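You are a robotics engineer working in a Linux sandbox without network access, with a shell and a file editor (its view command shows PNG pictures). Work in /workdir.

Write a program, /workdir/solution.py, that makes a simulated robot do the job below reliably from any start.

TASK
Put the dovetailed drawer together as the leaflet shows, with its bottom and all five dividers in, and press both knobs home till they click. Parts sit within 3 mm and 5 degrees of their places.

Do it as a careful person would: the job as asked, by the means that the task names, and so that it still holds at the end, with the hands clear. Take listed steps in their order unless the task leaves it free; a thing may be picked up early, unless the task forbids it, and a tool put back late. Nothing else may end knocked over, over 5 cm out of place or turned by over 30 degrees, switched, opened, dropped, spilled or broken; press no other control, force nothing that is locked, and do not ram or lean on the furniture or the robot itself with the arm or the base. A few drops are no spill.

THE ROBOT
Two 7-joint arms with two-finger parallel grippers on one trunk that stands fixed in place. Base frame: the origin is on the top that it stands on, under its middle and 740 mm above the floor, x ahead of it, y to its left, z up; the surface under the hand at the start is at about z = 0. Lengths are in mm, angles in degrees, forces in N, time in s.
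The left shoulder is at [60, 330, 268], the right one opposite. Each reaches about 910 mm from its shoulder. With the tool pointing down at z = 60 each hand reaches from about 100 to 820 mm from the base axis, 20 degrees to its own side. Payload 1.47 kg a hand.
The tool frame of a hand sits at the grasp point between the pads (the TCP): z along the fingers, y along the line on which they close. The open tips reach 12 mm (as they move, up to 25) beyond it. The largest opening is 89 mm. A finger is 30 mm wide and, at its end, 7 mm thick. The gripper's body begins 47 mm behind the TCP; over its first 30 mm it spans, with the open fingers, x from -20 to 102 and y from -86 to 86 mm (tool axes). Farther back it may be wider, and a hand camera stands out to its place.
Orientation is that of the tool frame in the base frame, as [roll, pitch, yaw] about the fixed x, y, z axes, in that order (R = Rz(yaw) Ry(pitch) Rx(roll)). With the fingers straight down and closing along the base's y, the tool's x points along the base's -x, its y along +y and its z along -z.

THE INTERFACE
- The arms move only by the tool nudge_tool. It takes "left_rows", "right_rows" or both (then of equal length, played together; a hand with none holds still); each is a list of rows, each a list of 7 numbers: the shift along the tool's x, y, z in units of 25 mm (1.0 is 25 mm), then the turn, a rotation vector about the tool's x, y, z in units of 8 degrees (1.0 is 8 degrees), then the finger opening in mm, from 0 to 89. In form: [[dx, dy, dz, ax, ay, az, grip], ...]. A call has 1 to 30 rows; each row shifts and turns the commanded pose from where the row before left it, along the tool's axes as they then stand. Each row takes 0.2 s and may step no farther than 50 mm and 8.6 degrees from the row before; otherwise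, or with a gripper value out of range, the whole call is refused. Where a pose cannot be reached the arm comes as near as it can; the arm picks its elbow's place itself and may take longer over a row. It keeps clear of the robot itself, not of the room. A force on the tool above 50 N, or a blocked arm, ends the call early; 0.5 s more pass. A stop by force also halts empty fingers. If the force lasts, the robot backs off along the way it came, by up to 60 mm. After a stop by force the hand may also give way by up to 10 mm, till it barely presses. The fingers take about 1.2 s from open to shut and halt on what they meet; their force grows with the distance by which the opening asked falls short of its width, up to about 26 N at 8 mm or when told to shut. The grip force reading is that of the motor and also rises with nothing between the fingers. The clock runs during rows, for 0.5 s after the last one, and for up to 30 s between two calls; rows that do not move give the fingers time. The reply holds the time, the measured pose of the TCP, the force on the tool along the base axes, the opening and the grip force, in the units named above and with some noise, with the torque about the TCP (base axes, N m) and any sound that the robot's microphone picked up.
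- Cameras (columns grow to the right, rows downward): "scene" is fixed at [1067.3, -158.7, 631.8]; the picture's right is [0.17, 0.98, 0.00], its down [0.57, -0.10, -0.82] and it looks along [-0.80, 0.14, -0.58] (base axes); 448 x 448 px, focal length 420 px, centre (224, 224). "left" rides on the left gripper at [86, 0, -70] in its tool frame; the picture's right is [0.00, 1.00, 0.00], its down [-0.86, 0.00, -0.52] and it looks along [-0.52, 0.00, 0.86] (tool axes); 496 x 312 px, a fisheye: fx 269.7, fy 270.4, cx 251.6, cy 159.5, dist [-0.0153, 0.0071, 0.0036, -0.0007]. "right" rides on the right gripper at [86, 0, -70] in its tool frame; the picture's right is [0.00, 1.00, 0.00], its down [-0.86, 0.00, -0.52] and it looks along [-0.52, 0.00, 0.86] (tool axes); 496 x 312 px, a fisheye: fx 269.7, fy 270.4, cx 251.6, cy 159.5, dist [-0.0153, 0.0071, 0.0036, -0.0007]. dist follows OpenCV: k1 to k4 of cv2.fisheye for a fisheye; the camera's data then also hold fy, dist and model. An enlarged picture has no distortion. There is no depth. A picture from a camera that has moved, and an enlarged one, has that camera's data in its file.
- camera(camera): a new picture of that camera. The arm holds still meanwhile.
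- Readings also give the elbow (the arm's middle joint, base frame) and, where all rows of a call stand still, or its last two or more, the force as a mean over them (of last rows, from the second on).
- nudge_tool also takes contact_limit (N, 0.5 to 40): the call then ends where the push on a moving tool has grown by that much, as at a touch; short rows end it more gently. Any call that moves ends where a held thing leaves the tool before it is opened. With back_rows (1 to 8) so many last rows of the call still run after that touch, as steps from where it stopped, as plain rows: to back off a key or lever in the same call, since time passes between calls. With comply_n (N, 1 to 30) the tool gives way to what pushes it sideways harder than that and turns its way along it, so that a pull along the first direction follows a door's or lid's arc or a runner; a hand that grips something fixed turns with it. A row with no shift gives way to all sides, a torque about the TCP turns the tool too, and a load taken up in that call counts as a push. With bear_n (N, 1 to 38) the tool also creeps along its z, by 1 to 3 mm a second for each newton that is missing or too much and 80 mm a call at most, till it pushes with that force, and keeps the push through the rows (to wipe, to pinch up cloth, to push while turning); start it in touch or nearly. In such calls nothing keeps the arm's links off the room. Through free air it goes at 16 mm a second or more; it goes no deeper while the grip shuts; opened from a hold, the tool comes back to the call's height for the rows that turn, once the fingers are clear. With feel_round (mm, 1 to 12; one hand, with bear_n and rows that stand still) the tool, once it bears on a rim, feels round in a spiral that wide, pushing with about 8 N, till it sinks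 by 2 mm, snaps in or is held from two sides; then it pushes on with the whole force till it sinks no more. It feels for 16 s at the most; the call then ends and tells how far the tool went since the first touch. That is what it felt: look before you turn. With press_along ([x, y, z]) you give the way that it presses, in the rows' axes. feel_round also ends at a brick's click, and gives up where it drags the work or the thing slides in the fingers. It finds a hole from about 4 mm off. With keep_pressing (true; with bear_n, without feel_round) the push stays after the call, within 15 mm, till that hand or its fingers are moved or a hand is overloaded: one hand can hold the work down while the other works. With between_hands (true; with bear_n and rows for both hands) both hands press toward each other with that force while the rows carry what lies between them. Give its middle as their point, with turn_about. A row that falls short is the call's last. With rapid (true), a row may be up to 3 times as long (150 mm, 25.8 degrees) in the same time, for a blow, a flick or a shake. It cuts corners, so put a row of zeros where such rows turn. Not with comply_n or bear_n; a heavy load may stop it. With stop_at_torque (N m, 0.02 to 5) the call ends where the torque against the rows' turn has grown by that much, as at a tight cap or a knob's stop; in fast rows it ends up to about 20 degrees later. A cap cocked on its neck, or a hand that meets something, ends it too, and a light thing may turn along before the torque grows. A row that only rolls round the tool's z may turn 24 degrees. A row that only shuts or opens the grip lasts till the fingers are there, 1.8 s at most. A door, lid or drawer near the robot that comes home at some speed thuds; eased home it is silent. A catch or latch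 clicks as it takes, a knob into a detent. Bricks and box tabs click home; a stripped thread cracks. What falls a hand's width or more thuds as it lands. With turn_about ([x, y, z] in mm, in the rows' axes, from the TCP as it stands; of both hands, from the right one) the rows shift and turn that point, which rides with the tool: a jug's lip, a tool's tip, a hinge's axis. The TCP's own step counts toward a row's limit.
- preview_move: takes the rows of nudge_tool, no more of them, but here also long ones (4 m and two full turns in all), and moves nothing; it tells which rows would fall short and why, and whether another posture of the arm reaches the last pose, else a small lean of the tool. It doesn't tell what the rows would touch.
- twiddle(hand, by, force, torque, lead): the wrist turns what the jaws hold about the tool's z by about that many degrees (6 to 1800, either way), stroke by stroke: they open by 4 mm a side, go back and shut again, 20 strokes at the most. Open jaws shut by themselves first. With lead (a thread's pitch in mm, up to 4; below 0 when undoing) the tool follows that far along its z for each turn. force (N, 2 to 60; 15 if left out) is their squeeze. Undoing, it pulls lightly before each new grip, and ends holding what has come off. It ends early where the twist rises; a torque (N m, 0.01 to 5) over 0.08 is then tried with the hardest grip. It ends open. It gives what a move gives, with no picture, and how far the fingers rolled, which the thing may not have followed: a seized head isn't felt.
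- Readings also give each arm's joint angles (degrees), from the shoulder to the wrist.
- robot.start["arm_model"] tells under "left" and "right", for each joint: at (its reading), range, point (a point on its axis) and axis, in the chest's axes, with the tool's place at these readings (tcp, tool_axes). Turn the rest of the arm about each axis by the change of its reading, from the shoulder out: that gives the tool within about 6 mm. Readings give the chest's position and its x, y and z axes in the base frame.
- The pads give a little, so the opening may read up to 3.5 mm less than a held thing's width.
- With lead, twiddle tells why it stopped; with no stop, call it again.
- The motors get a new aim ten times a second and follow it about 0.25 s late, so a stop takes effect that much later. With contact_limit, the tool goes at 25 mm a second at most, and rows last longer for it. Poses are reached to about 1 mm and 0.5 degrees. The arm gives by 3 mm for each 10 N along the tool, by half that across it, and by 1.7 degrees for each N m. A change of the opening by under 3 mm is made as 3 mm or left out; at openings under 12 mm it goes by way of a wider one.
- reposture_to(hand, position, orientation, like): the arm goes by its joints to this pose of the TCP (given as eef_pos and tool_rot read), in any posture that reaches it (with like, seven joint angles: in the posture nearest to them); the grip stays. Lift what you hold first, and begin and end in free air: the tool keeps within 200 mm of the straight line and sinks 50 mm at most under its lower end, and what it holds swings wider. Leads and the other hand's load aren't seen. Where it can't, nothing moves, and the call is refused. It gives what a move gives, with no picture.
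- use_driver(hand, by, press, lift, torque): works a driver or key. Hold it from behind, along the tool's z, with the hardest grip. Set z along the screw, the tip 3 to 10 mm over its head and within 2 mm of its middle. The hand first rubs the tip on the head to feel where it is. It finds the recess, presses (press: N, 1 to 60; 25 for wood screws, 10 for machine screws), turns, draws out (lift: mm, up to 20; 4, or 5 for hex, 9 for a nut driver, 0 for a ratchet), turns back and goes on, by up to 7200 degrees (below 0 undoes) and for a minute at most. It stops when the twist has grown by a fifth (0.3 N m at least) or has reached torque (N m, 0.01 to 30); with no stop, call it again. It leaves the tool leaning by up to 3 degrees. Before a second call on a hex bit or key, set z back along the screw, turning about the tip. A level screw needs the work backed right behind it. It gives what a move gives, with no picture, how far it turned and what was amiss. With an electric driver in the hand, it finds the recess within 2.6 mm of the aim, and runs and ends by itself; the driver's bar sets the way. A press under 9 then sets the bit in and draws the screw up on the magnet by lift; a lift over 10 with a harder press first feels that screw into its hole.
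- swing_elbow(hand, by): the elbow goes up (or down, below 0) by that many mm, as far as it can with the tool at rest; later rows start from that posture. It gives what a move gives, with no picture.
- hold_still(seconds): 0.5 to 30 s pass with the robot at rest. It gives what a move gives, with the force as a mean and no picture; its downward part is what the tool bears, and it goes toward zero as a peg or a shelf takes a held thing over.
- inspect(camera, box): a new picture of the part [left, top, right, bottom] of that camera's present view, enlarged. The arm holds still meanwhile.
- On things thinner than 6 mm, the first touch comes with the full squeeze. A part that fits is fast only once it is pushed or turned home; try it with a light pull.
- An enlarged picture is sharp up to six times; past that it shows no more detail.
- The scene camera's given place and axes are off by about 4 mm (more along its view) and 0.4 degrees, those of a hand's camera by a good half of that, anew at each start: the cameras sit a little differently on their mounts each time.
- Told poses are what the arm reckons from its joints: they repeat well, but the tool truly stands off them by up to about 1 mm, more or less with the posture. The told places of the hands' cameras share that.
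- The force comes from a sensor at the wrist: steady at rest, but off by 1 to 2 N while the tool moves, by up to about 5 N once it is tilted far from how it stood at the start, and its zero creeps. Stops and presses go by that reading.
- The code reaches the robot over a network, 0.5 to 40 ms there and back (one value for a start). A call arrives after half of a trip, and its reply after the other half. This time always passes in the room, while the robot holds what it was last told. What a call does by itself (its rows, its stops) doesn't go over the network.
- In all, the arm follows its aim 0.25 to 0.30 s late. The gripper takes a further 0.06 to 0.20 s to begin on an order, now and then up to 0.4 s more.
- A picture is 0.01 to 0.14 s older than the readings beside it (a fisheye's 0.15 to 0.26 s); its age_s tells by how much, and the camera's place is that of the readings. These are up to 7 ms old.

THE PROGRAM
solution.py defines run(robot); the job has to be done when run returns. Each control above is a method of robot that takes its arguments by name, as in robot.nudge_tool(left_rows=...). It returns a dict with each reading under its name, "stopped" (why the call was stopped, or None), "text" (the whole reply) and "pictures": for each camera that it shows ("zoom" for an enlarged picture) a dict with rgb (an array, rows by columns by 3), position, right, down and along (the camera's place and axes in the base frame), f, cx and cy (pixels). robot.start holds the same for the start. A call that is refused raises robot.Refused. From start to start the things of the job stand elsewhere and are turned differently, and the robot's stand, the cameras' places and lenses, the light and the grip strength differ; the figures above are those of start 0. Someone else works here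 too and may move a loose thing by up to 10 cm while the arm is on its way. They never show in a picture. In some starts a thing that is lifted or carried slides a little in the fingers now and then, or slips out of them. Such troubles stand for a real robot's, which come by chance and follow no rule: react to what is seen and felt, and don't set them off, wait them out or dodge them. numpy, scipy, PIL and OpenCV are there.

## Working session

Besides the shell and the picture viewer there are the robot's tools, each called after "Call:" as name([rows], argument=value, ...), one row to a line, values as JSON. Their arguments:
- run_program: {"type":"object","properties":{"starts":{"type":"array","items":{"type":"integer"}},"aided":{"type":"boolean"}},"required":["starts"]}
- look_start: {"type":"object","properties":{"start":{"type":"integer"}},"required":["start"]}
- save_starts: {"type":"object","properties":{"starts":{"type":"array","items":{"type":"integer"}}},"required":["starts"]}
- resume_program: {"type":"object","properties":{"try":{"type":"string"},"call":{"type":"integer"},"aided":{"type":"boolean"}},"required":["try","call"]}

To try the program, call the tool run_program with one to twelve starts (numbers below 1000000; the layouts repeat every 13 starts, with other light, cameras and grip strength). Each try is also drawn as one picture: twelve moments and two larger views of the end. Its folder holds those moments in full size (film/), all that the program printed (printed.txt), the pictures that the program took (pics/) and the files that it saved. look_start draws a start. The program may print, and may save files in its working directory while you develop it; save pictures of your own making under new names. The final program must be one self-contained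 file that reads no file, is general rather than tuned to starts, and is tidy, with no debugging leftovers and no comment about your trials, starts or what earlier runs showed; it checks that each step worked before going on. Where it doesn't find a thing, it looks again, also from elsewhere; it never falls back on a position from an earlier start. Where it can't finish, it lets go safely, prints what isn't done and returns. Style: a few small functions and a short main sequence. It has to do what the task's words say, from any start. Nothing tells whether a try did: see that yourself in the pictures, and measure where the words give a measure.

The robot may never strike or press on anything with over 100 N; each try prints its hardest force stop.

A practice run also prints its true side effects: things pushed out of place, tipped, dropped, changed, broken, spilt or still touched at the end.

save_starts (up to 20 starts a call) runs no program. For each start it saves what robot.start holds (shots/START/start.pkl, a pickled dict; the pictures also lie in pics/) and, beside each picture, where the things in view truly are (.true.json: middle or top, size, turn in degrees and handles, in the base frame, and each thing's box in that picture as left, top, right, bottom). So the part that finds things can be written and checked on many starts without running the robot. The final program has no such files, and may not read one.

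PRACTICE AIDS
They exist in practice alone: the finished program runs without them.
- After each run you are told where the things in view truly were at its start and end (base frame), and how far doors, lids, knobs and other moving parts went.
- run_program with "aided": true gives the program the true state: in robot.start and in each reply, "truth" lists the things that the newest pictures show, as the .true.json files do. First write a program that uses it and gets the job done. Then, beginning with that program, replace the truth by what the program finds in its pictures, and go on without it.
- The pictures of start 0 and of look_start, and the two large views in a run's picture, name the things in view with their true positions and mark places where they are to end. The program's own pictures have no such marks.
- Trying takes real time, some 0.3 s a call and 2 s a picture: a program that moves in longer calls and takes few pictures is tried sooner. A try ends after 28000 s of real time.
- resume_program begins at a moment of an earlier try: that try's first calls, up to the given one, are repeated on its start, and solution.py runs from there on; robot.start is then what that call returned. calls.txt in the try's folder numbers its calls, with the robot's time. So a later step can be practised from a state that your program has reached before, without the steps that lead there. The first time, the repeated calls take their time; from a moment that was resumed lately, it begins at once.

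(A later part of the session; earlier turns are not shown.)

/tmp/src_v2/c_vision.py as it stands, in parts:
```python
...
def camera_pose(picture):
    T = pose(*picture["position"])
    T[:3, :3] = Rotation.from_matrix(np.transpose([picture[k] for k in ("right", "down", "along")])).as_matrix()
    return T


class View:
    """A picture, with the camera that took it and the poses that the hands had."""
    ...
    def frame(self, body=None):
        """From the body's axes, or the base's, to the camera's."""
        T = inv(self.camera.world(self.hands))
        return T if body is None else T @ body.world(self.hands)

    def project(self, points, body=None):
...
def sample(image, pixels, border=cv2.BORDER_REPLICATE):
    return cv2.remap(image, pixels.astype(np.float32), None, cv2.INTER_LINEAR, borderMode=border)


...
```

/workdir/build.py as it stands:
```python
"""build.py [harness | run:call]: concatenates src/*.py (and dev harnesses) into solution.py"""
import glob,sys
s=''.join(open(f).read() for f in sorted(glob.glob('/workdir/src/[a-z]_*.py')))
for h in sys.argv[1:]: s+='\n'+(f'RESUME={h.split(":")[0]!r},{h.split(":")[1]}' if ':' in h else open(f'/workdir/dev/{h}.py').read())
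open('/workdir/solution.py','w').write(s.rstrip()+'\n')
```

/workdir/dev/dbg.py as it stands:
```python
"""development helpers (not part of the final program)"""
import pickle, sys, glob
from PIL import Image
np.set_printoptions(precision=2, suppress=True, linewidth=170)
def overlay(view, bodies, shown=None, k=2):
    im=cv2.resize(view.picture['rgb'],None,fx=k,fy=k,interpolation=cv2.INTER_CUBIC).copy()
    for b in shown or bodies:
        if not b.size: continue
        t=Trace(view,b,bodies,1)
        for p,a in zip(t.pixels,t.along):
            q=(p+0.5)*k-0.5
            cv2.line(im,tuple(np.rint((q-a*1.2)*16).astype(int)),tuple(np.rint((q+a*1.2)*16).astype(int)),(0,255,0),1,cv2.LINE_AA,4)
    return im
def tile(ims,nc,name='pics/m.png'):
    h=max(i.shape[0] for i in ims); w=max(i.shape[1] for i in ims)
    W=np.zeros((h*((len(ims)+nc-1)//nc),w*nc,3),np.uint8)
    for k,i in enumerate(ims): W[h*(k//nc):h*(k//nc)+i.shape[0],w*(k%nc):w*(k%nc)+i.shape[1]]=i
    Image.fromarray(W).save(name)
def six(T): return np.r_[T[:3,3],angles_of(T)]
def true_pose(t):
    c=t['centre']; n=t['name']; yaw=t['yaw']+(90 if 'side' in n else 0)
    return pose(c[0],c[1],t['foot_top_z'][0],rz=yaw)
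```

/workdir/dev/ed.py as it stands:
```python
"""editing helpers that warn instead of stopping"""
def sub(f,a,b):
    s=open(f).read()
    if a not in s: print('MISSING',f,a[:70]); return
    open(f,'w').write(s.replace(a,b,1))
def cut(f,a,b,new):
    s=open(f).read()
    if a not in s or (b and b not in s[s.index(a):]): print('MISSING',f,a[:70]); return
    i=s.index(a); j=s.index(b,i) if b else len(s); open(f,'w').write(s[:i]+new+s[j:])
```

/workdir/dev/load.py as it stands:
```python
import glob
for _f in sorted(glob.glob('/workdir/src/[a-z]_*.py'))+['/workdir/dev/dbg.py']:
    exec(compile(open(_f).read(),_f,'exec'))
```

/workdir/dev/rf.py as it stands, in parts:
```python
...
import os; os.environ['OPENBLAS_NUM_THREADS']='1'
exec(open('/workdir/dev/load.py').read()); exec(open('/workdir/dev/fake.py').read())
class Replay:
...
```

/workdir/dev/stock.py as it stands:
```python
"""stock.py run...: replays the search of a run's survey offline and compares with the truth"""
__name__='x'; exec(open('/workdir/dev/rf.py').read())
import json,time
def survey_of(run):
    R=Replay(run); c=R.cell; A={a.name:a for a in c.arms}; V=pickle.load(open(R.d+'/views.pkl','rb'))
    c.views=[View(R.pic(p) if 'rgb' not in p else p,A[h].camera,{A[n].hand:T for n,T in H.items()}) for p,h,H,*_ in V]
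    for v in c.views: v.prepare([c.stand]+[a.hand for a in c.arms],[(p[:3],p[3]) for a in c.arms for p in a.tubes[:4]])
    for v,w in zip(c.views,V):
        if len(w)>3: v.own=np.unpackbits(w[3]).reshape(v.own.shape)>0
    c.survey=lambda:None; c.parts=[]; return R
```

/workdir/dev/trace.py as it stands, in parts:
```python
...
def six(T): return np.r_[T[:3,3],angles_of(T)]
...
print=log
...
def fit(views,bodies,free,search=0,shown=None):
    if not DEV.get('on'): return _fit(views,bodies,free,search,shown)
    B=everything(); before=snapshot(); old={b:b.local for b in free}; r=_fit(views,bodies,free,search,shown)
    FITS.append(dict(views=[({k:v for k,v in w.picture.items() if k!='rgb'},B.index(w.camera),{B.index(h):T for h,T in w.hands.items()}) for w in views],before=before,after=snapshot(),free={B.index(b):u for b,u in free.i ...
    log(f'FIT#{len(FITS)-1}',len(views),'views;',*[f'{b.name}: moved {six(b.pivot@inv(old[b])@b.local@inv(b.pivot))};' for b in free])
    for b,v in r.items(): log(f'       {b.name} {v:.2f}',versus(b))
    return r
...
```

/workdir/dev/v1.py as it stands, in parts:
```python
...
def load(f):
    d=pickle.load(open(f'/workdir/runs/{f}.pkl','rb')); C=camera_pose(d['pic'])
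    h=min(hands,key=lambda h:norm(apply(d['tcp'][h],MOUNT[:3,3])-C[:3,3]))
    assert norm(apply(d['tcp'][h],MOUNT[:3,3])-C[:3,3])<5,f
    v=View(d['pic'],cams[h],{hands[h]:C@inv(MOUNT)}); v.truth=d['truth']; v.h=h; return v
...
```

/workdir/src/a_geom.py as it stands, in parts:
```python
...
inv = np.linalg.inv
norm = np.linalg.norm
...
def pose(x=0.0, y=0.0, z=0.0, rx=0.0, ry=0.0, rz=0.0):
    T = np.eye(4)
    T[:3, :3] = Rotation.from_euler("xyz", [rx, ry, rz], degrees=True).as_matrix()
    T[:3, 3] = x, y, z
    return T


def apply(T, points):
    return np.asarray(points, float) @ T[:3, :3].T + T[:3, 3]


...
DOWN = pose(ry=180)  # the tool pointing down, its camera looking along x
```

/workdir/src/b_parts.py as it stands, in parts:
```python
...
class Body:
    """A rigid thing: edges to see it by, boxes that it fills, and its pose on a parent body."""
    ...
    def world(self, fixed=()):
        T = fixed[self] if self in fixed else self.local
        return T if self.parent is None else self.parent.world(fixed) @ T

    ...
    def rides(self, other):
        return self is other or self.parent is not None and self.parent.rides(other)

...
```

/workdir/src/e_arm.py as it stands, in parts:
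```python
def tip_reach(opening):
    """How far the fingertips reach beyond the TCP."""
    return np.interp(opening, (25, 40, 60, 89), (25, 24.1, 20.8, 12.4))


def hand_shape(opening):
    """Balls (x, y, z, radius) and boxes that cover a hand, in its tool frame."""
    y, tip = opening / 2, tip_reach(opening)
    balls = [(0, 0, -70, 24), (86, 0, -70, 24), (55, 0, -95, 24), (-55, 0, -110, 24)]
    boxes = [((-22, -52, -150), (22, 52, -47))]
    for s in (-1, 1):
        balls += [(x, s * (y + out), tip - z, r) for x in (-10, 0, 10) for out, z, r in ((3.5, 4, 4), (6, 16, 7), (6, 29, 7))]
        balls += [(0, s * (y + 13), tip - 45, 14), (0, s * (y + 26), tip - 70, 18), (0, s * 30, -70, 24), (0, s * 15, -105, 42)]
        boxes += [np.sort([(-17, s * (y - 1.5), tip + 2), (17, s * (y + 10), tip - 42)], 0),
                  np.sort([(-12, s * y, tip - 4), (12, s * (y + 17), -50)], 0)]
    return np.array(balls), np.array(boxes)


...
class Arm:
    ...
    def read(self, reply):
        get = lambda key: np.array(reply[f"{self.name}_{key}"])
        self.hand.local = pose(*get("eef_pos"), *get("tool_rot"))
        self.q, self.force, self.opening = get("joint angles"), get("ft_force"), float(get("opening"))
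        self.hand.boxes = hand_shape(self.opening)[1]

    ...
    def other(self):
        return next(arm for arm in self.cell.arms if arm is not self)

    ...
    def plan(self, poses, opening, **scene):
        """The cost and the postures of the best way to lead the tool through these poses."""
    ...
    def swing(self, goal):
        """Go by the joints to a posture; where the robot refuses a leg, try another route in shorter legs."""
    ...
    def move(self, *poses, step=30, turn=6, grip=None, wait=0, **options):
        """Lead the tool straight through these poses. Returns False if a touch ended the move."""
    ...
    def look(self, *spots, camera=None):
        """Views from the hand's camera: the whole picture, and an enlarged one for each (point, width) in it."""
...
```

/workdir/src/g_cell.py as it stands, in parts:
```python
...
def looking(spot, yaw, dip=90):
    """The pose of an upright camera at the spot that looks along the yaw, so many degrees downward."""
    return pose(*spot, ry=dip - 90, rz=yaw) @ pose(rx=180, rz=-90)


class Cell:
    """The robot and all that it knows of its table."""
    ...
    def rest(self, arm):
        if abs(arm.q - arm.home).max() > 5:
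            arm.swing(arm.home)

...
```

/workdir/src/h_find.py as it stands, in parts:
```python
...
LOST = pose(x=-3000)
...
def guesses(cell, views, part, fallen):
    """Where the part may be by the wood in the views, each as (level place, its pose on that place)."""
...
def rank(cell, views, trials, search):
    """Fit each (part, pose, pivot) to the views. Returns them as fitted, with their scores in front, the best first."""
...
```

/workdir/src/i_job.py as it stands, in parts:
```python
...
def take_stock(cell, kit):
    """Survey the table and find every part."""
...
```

View /workdir/pics/m.png

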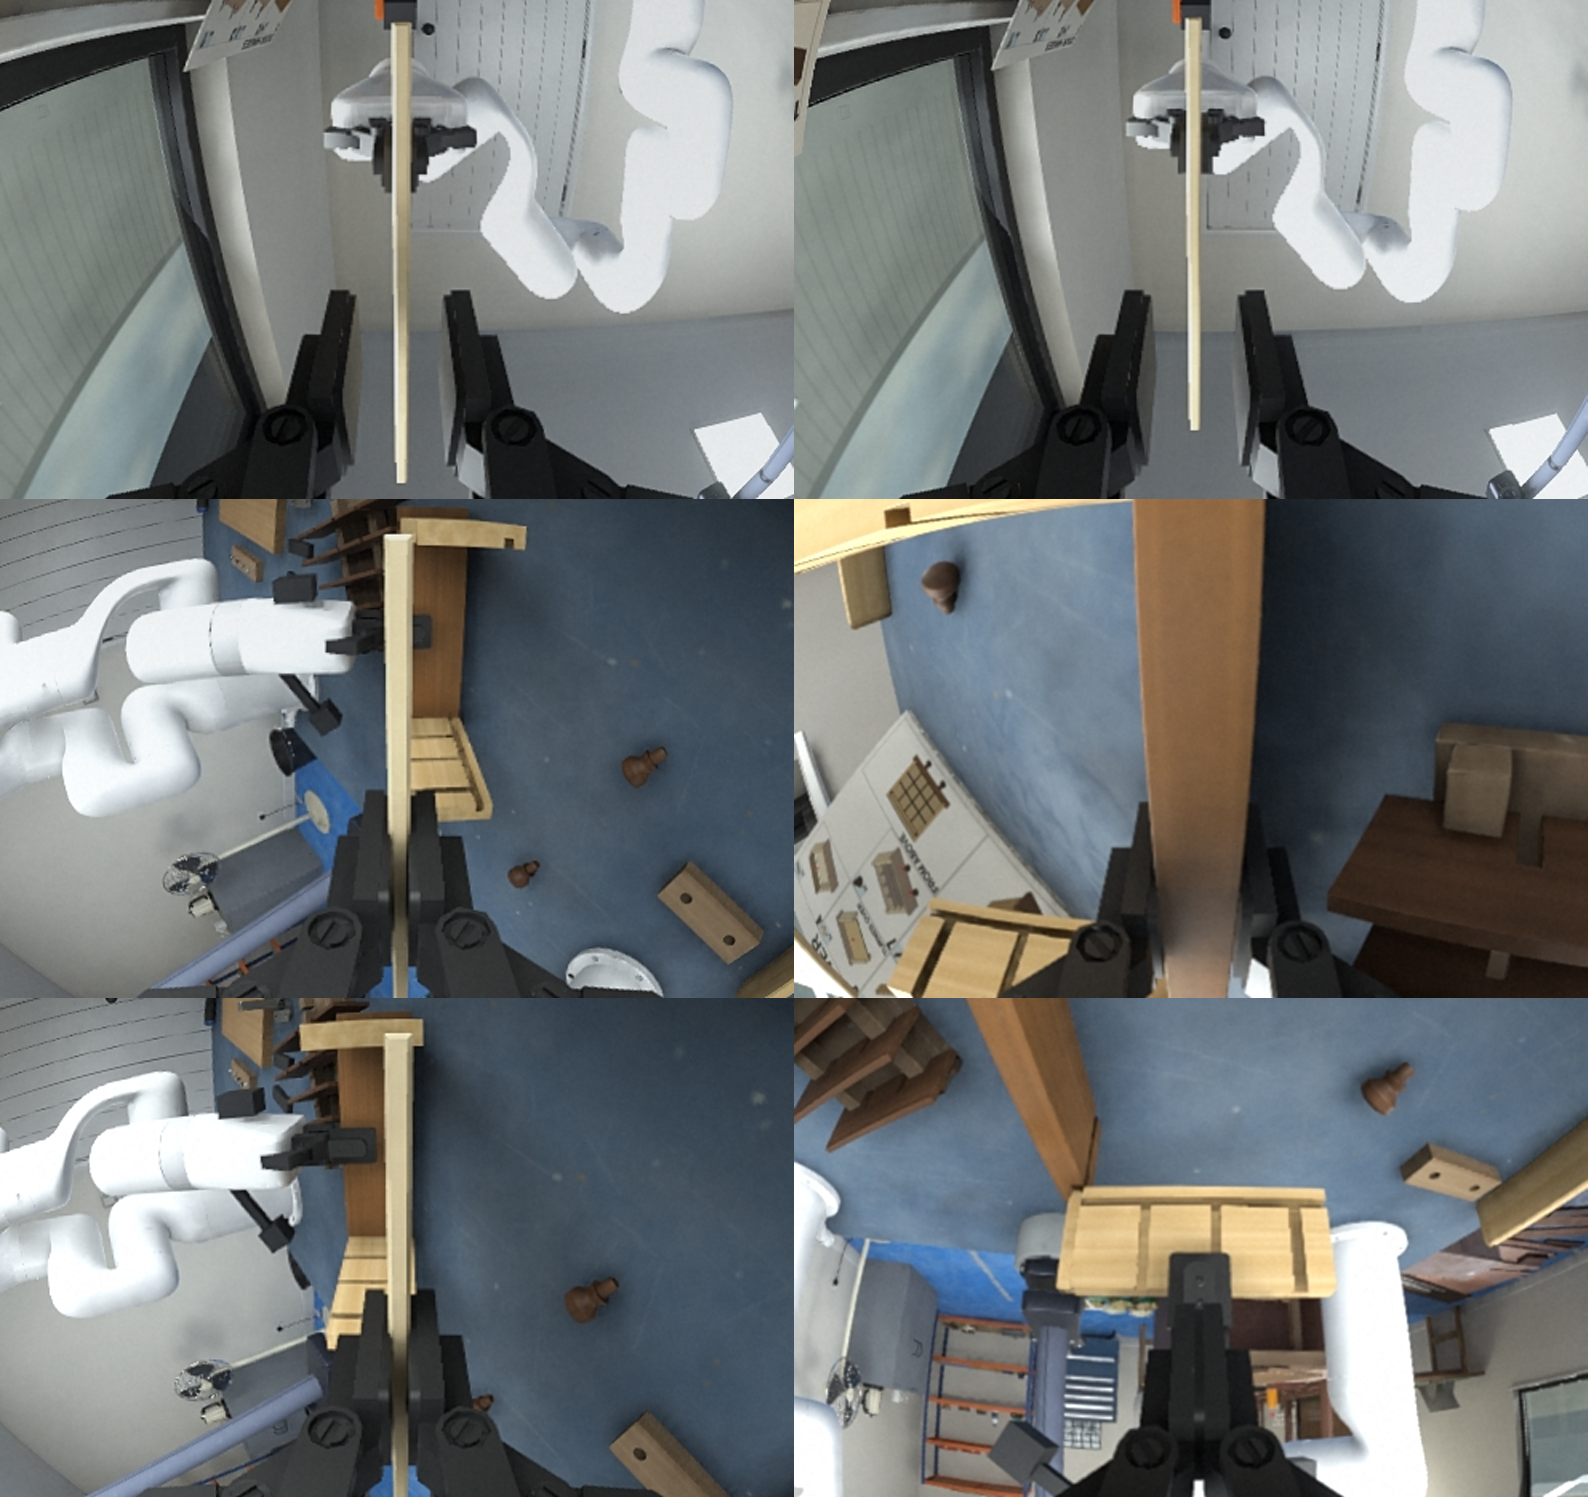

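```bash
cd /workdir && cat > dev/x4.py <<'E'
import pickle
def run(robot):
    cell=Cell(robot); L,R=cell.arms; cell.ground.risk=lambda c,r:0
    cell.rest(R)
    out=[]
    T=pose(400,60,300,rz=-90)@DOWN   # left hand, tool x along +y (camera away from the viewer)
    for yaw in (-90,0):
        T=pose(400,100,300,rz=yaw)@DOWN
        L.swing(L.plan([T],89)[1][0])
        cam=min((R.plan([looking((400,-170,355),90,0)@pose(rz=r)@inv(R.mount)],0) for r in (0,180,90,270)),key=lambda p:p[0])
        R.swing(cam[1][0]); R.move(grip=89,wait=1)
        for o in ((0,18,36,60,89) if yaw==-90 else (18,)):
            L.move(grip=o,wait=1)
            v=R.look((apply(L.hand.local,(0,0,-55)),250))[1]
            out.append((o,L.opening,v.picture,L.hand.local))
    pickle.dump(out,open('hand.pkl','wb'))
E
python3 build.py x4
```

```text
(no output)
```

Call:
run_program(starts=[27], aided=true)

```text
start 27: the program ran to its end; ended at 47 s after 42 calls; force stops 0; side effects: none; picture: runs/025_start27/film.png
truly, at the start (base frame, mm): oak drawer front middle [238.0, -87.0, 31.0], turned -92.0 degrees; left drawer side middle [412.0, -253.0, 31.0], turned -73.0 degrees; right drawer side middle [355.0, -348.0, 31.0], turned -97.0 degrees; drawer back middle [290.0, -400.0, 25.0], turned 5.0 degrees; plywood drawer bottom middle [396.0, 201.0, 84.0], turned -61.0 degrees; long divider middle [336.0, 168.0, 32.0], turned -61.0 degrees; long divider middle [368.0, 186.0, 32.0], turned -61.0 degrees; short divider middle [242.0, 116.0, 32.0], turned -61.0 degrees; short divider middle [273.0, 134.0, 32.0], turned -61.0 degrees; short divider middle [305.0, 151.0, 32.0], turned -61.0 degrees; walnut knob middle [109.0, -159.0, 10.0], turned -50.0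 degrees; walnut knob middle [302.0, -193.0, 10.0], turned -59.0 degrees; dovetailed drawer leaflet middle [625.0, -190.0, 133.0], turned -95.0 degrees; knob block middle [235.0, -320.0, 8.0], turned -90.0 degrees; divider rack middle [320.0, 160.0, 13.0], turned -61.0 degrees
truly, at the end (base frame, mm): oak drawer front middle [238.0, -87.0, 31.0], turned -92.0 degrees; left drawer side middle [412.0, -253.0, 31.0], turned -73.0 degrees; right drawer side middle [355.0, -348.0, 31.0], turned -97.0 degrees; drawer back middle [290.0, -400.0, 25.0], turned 5.0 degrees; plywood drawer bottom middle [396.0, 201.0, 84.0], turned -61.0 degrees; long divider middle [336.0, 168.0, 32.0], turned -61.0 degrees; long divider middle [368.0, 186.0, 32.0], turned -61.0 degrees; short divider middle [242.0, 116.0, 32.0], turned -61.0 degrees; short divider middle [273.0, 134.0, 32.0], turned -61.0 degrees; short divider middle [305.0, 151.0, 32.0], turned -61.0 degrees; walnut knob middle [109.0, -159.0, 10.0], turned -50.0 degrees; walnut knob middle [302.0, -193.0, 10.0], turned -59.0 degrees; divider rack middle [320.0, 160.0, 13.0], turned -61.0 degrees; cup hinge middle [365.0, 347.0, 38.0], turned -78.0 degrees; cup hinge middle [445.0, 347.0, 38.0], turned -99.0 degrees; dovetailed drawer leaflet middle [625.0, -190.0, 133.0], turned -95.0 degrees
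```

```bash
cd /workdir && cat > /tmp/hs2.py <<'E'
exec(open('/workdir/dev/load.py').read())
out=pickle.load(open('runs/025_start27/hand.pkl','rb')); ims=[]
for o,op,p,H in out:
    cam=Body('c',local=camera_pose(p)); v=View(p,cam,{})
    side=abs(H[1,0])>0.5
    u,z=np.meshgrid(np.arange(-110,110,0.45),np.arange(-190,35,0.45))
    P=np.stack([0*u,u,z],-1) if side else np.stack([u,0*u,z],-1)
    px=v.project(apply(H,P.reshape(-1,3))).reshape(*u.shape,2)
    im=sample(p['rgb'],px,cv2.BORDER_CONSTANT); im=(255*(im/255.)**0.6).astype(np.uint8).copy()
    X=lambda a,b:(int((a+110)/0.45),int((b+190)/0.45))
    for g in range(-100,101,20): cv2.line(im,X(g,-190),X(g,-185),(255,0,0),1); cv2.putText(im,str(g),X(g-4,-178),0,0.35,(255,0,0))
    for g in range(-180,30,20): cv2.line(im,X(-110,g),X(-105,g),(255,0,0),1); cv2.putText(im,str(g),X(-104,g+2),0,0.35,(255,0,0))
    for b in hand_shape(op)[0]: cv2.circle(im,X(b[1 if side else 0],b[2]),int(b[3]/0.45),(0,255,0),1)
    ims.append(im)
tile(ims,3)
E
python3 /tmp/hs2.py
```

```text
(no output)
```

View /workdir/pics/m.png

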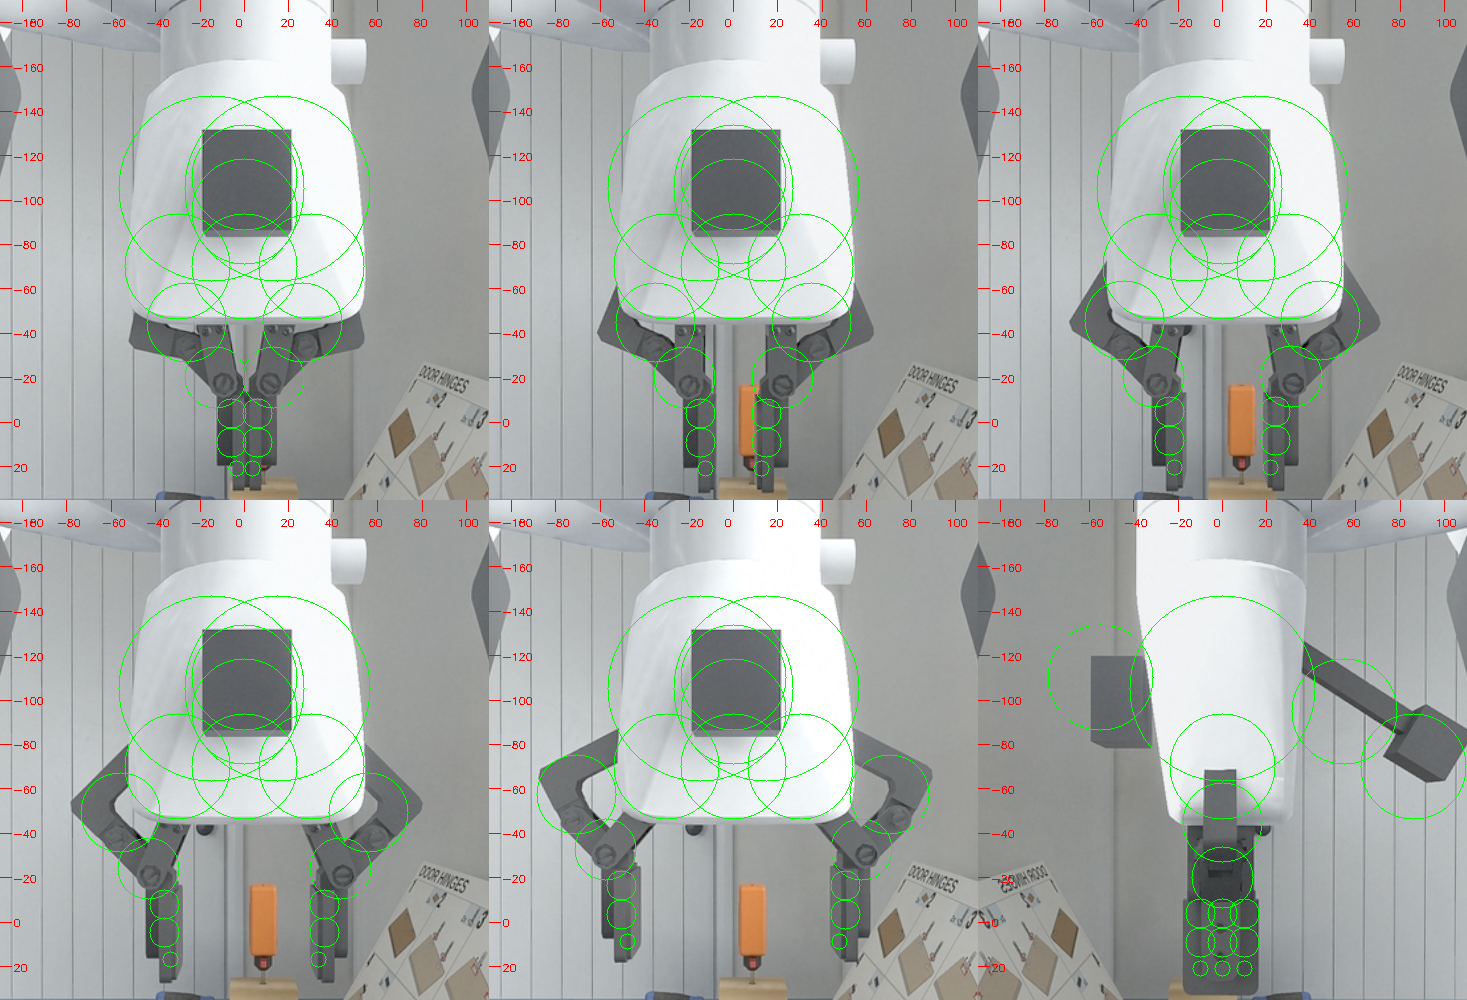

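```bash
cd /workdir && cat > /tmp/e.py <<'E'
exec(open('dev/ed.py').read())
sub('src/e_arm.py','''        balls += [(0, s * (y + 13), tip - 45, 14), (0, s * (y + 26), tip - 70, 18), (0, s * 30, -70, 24), (0, s * 15, -105, 42)]
''','''        balls += [(0, s * (y + 12), tip - 46, 14), (0, s * (y + 26), tip - 63, 14), (0, s * knuckle, -43 - y ** 2 / 73, 12)]
        balls += [(-9, s * 39, -60, 15), (9, s * 39, -60, 15), (0, s * 30, -75, 24), (0, s * 15, -105, 42)]
''')
sub('src/e_arm.py','''    y, tip = opening / 2, tip_reach(opening)
''','''    y, tip, knuckle = opening / 2, tip_reach(opening), np.interp(opening, (0, 36, 89), (44, 60, 79))
''')
E
python3 /tmp/e.py; cat > dev/stock2.py <<'E'
"""stock2.py run...: replays take_stock with the recorded close looks"""
exec(open('/workdir/dev/stock.py').read())
import re
def truth_of(R):
    return {t['name']+str(i):t for i,t in enumerate(pickle.load(open(R.d+'/start.pkl','rb')).get('truth',[]))}
def with_close(run):
    R=survey_of(run); c=R.cell; A={a.name:a for a in c.arms}
    first=min(int(re.findall(r'\d+',os.path.basename(f))[0]) for f in glob.glob(R.d+'/state_*.pkl')) if glob.glob(R.d+'/state_*.pkl') else 1e9
    wide={v.picture.get('file') for v in c.views}; groups=[]
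    for k in sorted(R.files):
        if int(k.split('_')[0])>first or k in wide: continue
        f=R.files[k]; p=json.load(open(f[:-4]+'.json')); p['rgb']=np.array(Image.open(f).convert('RGB'))
        if 'zoom' not in k: groups.append((A[k.split('_')[1]],[]))
        arm,g=groups[-1]; H=camera_pose(p)@inv(arm.mount) if not g else g[0].hands[arm.hand]
        g.append(View(p,arm.camera,{arm.hand:camera_pose(p)@inv(arm.mount),arm.other.hand:pose(z=2000)}))
    class Eye:
        def __init__(s,g): s.g=g
        def look(s,*a,**k): return s.g
    def gaze(arms,target,*a):
        def off(g):
            T=g[0].frame()@np.r_[target,1]; T=pose(rx=-8)@T; return np.hypot(T[0],T[1])
        g=min((g for _,g in groups),key=off,default=None)
        return Eye(g) if g and off(g)<40 else None
    c.gaze=gaze; R.groups=groups; return R
if len(sys.argv)>1 and 'stock2' in sys.argv[0]:
    for run in sys.argv[1:]:
        R=with_close(run); t=time.time(); print(run,len(R.groups)); take_stock(R.cell,R.kit)
        for p in R.kit.boards+[R.kit.rack]+R.kit.knobs: print('   ',p.name,np.rint(six(p.world())[[0,1,2,5]]),end=';')
        print(f'{time.time()-t:.0f}s')
E
cat runs/024_start29/pics/$(ls runs/024_start29/pics | grep zoom.json | head -1) | head -c 600; echo; grep LOCATE runs/024_start2[789]/log.txt | cut -c6-; ls runs/024_start29/pics | head -60 | tr '\n' ' '
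```

```text
{"position": [206.4, 265.6, 264.2], "right": [0.5333, 0.846, 0.0019], "down": [0.7784, -0.4915, 0.3906], "along": [0.3314, -0.2068, -0.9205], "f": 1587.2, "cx": 37.4, "cy": 463.2, "age_s": 0.179}
024_start27/log.txt:108 155s LOCATE rack [317.9 158.6] [68.6] [83.3] [25.1]
024_start27/log.txt:114 164s LOCATE front [236.4 -86.7] [57.1 50.7] [94.6 74.5] [43.5]
024_start27/log.txt:120 172s LOCATE back [ 291.6 -400.1] [66.9 66.6] [74.8 72.2] [34.9]
024_start27/log.txt:131 192s LOCATE left side [ 414.5 -252.8] [72.5 58.2 56.8 52.4] [75.7 72.4 59.8 48.4] [66.4]
024_start27/log.txt:142 208s LOCATE right side [ 357.2 -347.1] [66.4 55.3] [93.4 38. ] [43.]
024_start27/log.txt:150 220s LOCATE knob [471.8 751.1] [79.4 77.9 77.5 64.4] [45.4 42.6 41.7 27.1] [76.7]
024_start27/log.txt:157 230s LOCATE knob [ 293.4 -189.2] [76.7 75.5 65.8 62. ] [93.5 92.6 44.4 41.9] [62.8]
024_start27/log.txt:164 245s LOCATE knob [471.8 751.1] [79.4 77.9 77.5 64.4] [38.  37.  33.3 30.2] [62.8]
024_start27/log.txt:175 261s LOCATE knob [ 100.9 -156. ] [62.8 61.1 51.8 46.5] [93.5 93.5 40.7 37. ] [55.2]
024_start28/log.txt:86 117s LOCATE rack [321.7 216.1] [66.9] [67.8] [27.5]
024_start28/log.txt:99 139s LOCATE front [198.9 -56.7] [75.7 63.4] [94.5 64. ] [33.2]
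024_start28/log.txt:105 146s LOCATE back [ 284.7 -359.5] [62.7 62.5] [71.4 71.2] [32.2]
024_start28/log.txt:119 170s LOCATE left side [ 296.2 -239.5] [62.8 53.7 48.6 48.4] [73.7 66.8 53.5 49.4] [62.]
024_start28/log.txt:131 190s LOCATE right side [ 341.3 -306.7] [62.3 52.6] [79.  51.7] [42.]
024_start28/log.txt:142 211s LOCATE knob [ 302.8 -173.8] [84.2 82.4 68.  67. ] [93.5 93.5 43.5 40.7] [78.3]
024_start28/log.txt:151 228s LOCATE knob [115.1 -64. ] [78.3 77.9 65.3 62.7] [95.8 92.7 43.5 41.7] [62.7]
024_start29/log.txt:84 118s LOCATE rack [263.7 230.7] [53.6] [37.3] [32.]
024_start29/log.txt:90 122s LOCATE rack [537.2 545.7] [32.] [10.8] [19.9]
024_start29/log.txt:101 140s LOCATE front [206.5 -61.2] [82.3 70.1] [88.  60.8] [50.2]
024_start29/log.txt:108 150s LOCATE back [ 248.7 -352.8] [62.4 62.4] [71.3 71.1] [36.4]
024_start29/log.txt:114 160s LOCATE right side [ 332.2 -274.8] [71.1 59.  57.7 54.5] [72.5 68.8 62.2 51. ] [67.9]
024_start29/log.txt:126 180s LOCATE left side [ 332.  -222.2] [67.9 58. ] [59.9 53.6] [36.1]
024_start29/log.txt:136 197s LOCATE knob [ 467.7 -397.6] [77.5 76.8 71.8 71.1] [96.9 94.8 94.8 49. ] [75.5]
024_start29/log.txt:143 209s LOCATE knob [  94.2 -157.5] [75.5 74.4 64.4 59.3] [94.4 93.5 43.5 41.5] [32.6]
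000_left.json 000_left.png 000_right.json 000_right.png 000_scene.json 000_scene.png 003_right.json 003_right.png 006_left.json 006_left.png 020_left.json 020_left.png 025_left.json 025_left.png 029_left.json 029_left.png 033_left.json 033_left.png 041_left.json 041_left.png 046_left.json 046_left.png 052_left.json 052_left.png 057_left.json 057_left.png 065_right.json 065_right.png 070_right.json 070_right.png 075_right.json 075_right.png 082_right.json 082_right.png 087_right.json 087_right.png 091_right.json 091_right.png 100_left.json 100_left.png 101_zoom.json 101_zoom.png 102_zoom.json 102_zoom.png 107_left.json 107_left.png 108_zoom.json 108_zoom.png 109_zoom.json 109_zoom.png 120_right.json 120_right.png 121_zoom.json 121_zoom.png 122_zoom.json 122_zoom.png 128_right.json 128_right.png 129_zoom.json 129_zoom.png 
```

```bash
cd /workdir && cat > /tmp/t1.py <<'E'
import sys; runs=sys.argv[1:]; sys.argv=['x']
exec(open('/workdir/dev/stock2.py').read())
ims=[]
for run in runs:
    R=with_close(run); c,kit=R.cell,R.kit; c.parts=kit.parts
    for group in (kit.sides,kit.sides,[kit.back],[kit.rack]):
        parts=[p for p in group if p.local is LOST]
        places=guesses(c,c.views,parts[0],False)
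        ranked=rank(c,c.views,[(part,T@rest,rest) for part in parts for T,rest in places],10)
        _,part,T,_=ranked[0]
        here=[r for r in ranked if norm(apply(r[2],part.middle)-apply(T,part.middle))<30]
        close=c.gaze(None,apply(T,part.middle)).g
        out=[]
        for _,p,T,pv in here:
            res=[]
            for unsure,search in (((6,4,0,0,0,2),5),((4,3,2,0.5,0.3,1.5),5)):
                p.local=T; f=fit(close,c.bodies,{p:unsure},search); res.append(np.mean(list(f.values())))
            res.append(np.mean(list(fit(close,c.bodies,{p:unsure},0).values())))
            out.append((res[-1],p,p.local)); print(run,p.name,np.array(res),six(p.local)); p.local=LOST
        s,p,T=max(out,key=lambda o:o[0]); p.local=T
        if run==runs[0]: ims+=[overlay(v,c.bodies,[b for b in c.parts if b.rides(p)],1) for v in close]
tile(ims,3)
E
python3 /tmp/t1.py 024_start29 024_start27
```

```text
024_start29 right side [0.73 0.8  0.82] [ 330.6  -276.62   -1.82   -0.2    -0.31    4.99]
024_start29 left side [0.68 0.76 0.76] [ 330.66 -276.9    -1.69   -0.49   -0.28    4.93]
024_start29 left side [0.5  0.49 0.49] [ 331.13 -276.02    0.02    0.23    0.15 -175.07]
024_start29 right side [0.62 0.56 0.56] [ 331.14 -276.01    0.03    0.24    0.17 -175.07]
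024_start29 left side [0.55 0.81 0.81] [ 331.03 -219.79   -6.87    0.15   -0.13   -3.37]
024_start29 left side [0.6  0.64 0.64] [ 337.22 -221.24   -1.83   -0.61   -0.04  176.74]
024_start29 back [0.71 0.73 0.75] [ 246.33 -353.9    -1.04    0.19    0.25  179.57]
024_start29 back [0.7  0.74 0.75] [ 246.33 -353.9    -1.04   -0.17   -0.25   -0.43]
024_start29 rack [0.41 0.84 0.84] [ 266.95  227.79   -6.94    0.35    0.03 -122.27]
024_start27 left side [0.77 0.83 0.83] [ 410.07 -252.68    1.51    0.21   -0.03   16.62]
024_start27 right side [0.7  0.78 0.78] [ 410.18 -252.65    1.51    0.2    -0.07   16.62]
024_start27 left side [0.61 0.64 0.64] [ 417.77 -250.39    1.51   -0.19   -0.07 -163.34]
024_start27 right side [0.48 0.5  0.49] [ 417.8  -250.38    1.5    -0.21   -0.03 -163.33]
024_start27 right side [0.94 0.94 0.94] [ 355.54 -350.11   -0.31    0.04   -0.04   -6.74]
024_start27 right side [0.39 0.42 0.41] [ 355.43 -350.92   -0.36    0.36    0.03  172.65]
024_start27 back [0.74 0.75 0.76] [ 291.12 -402.67    1.01   -0.2    -0.14 -175.09]
024_start27 back [0.74 0.73 0.76] [ 291.11 -402.67    1.04    0.21    0.11    4.91]
024_start27 rack [0.76 0.76 0.77] [322.44 161.46  -0.6   -0.16   0.14 -61.17]
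```

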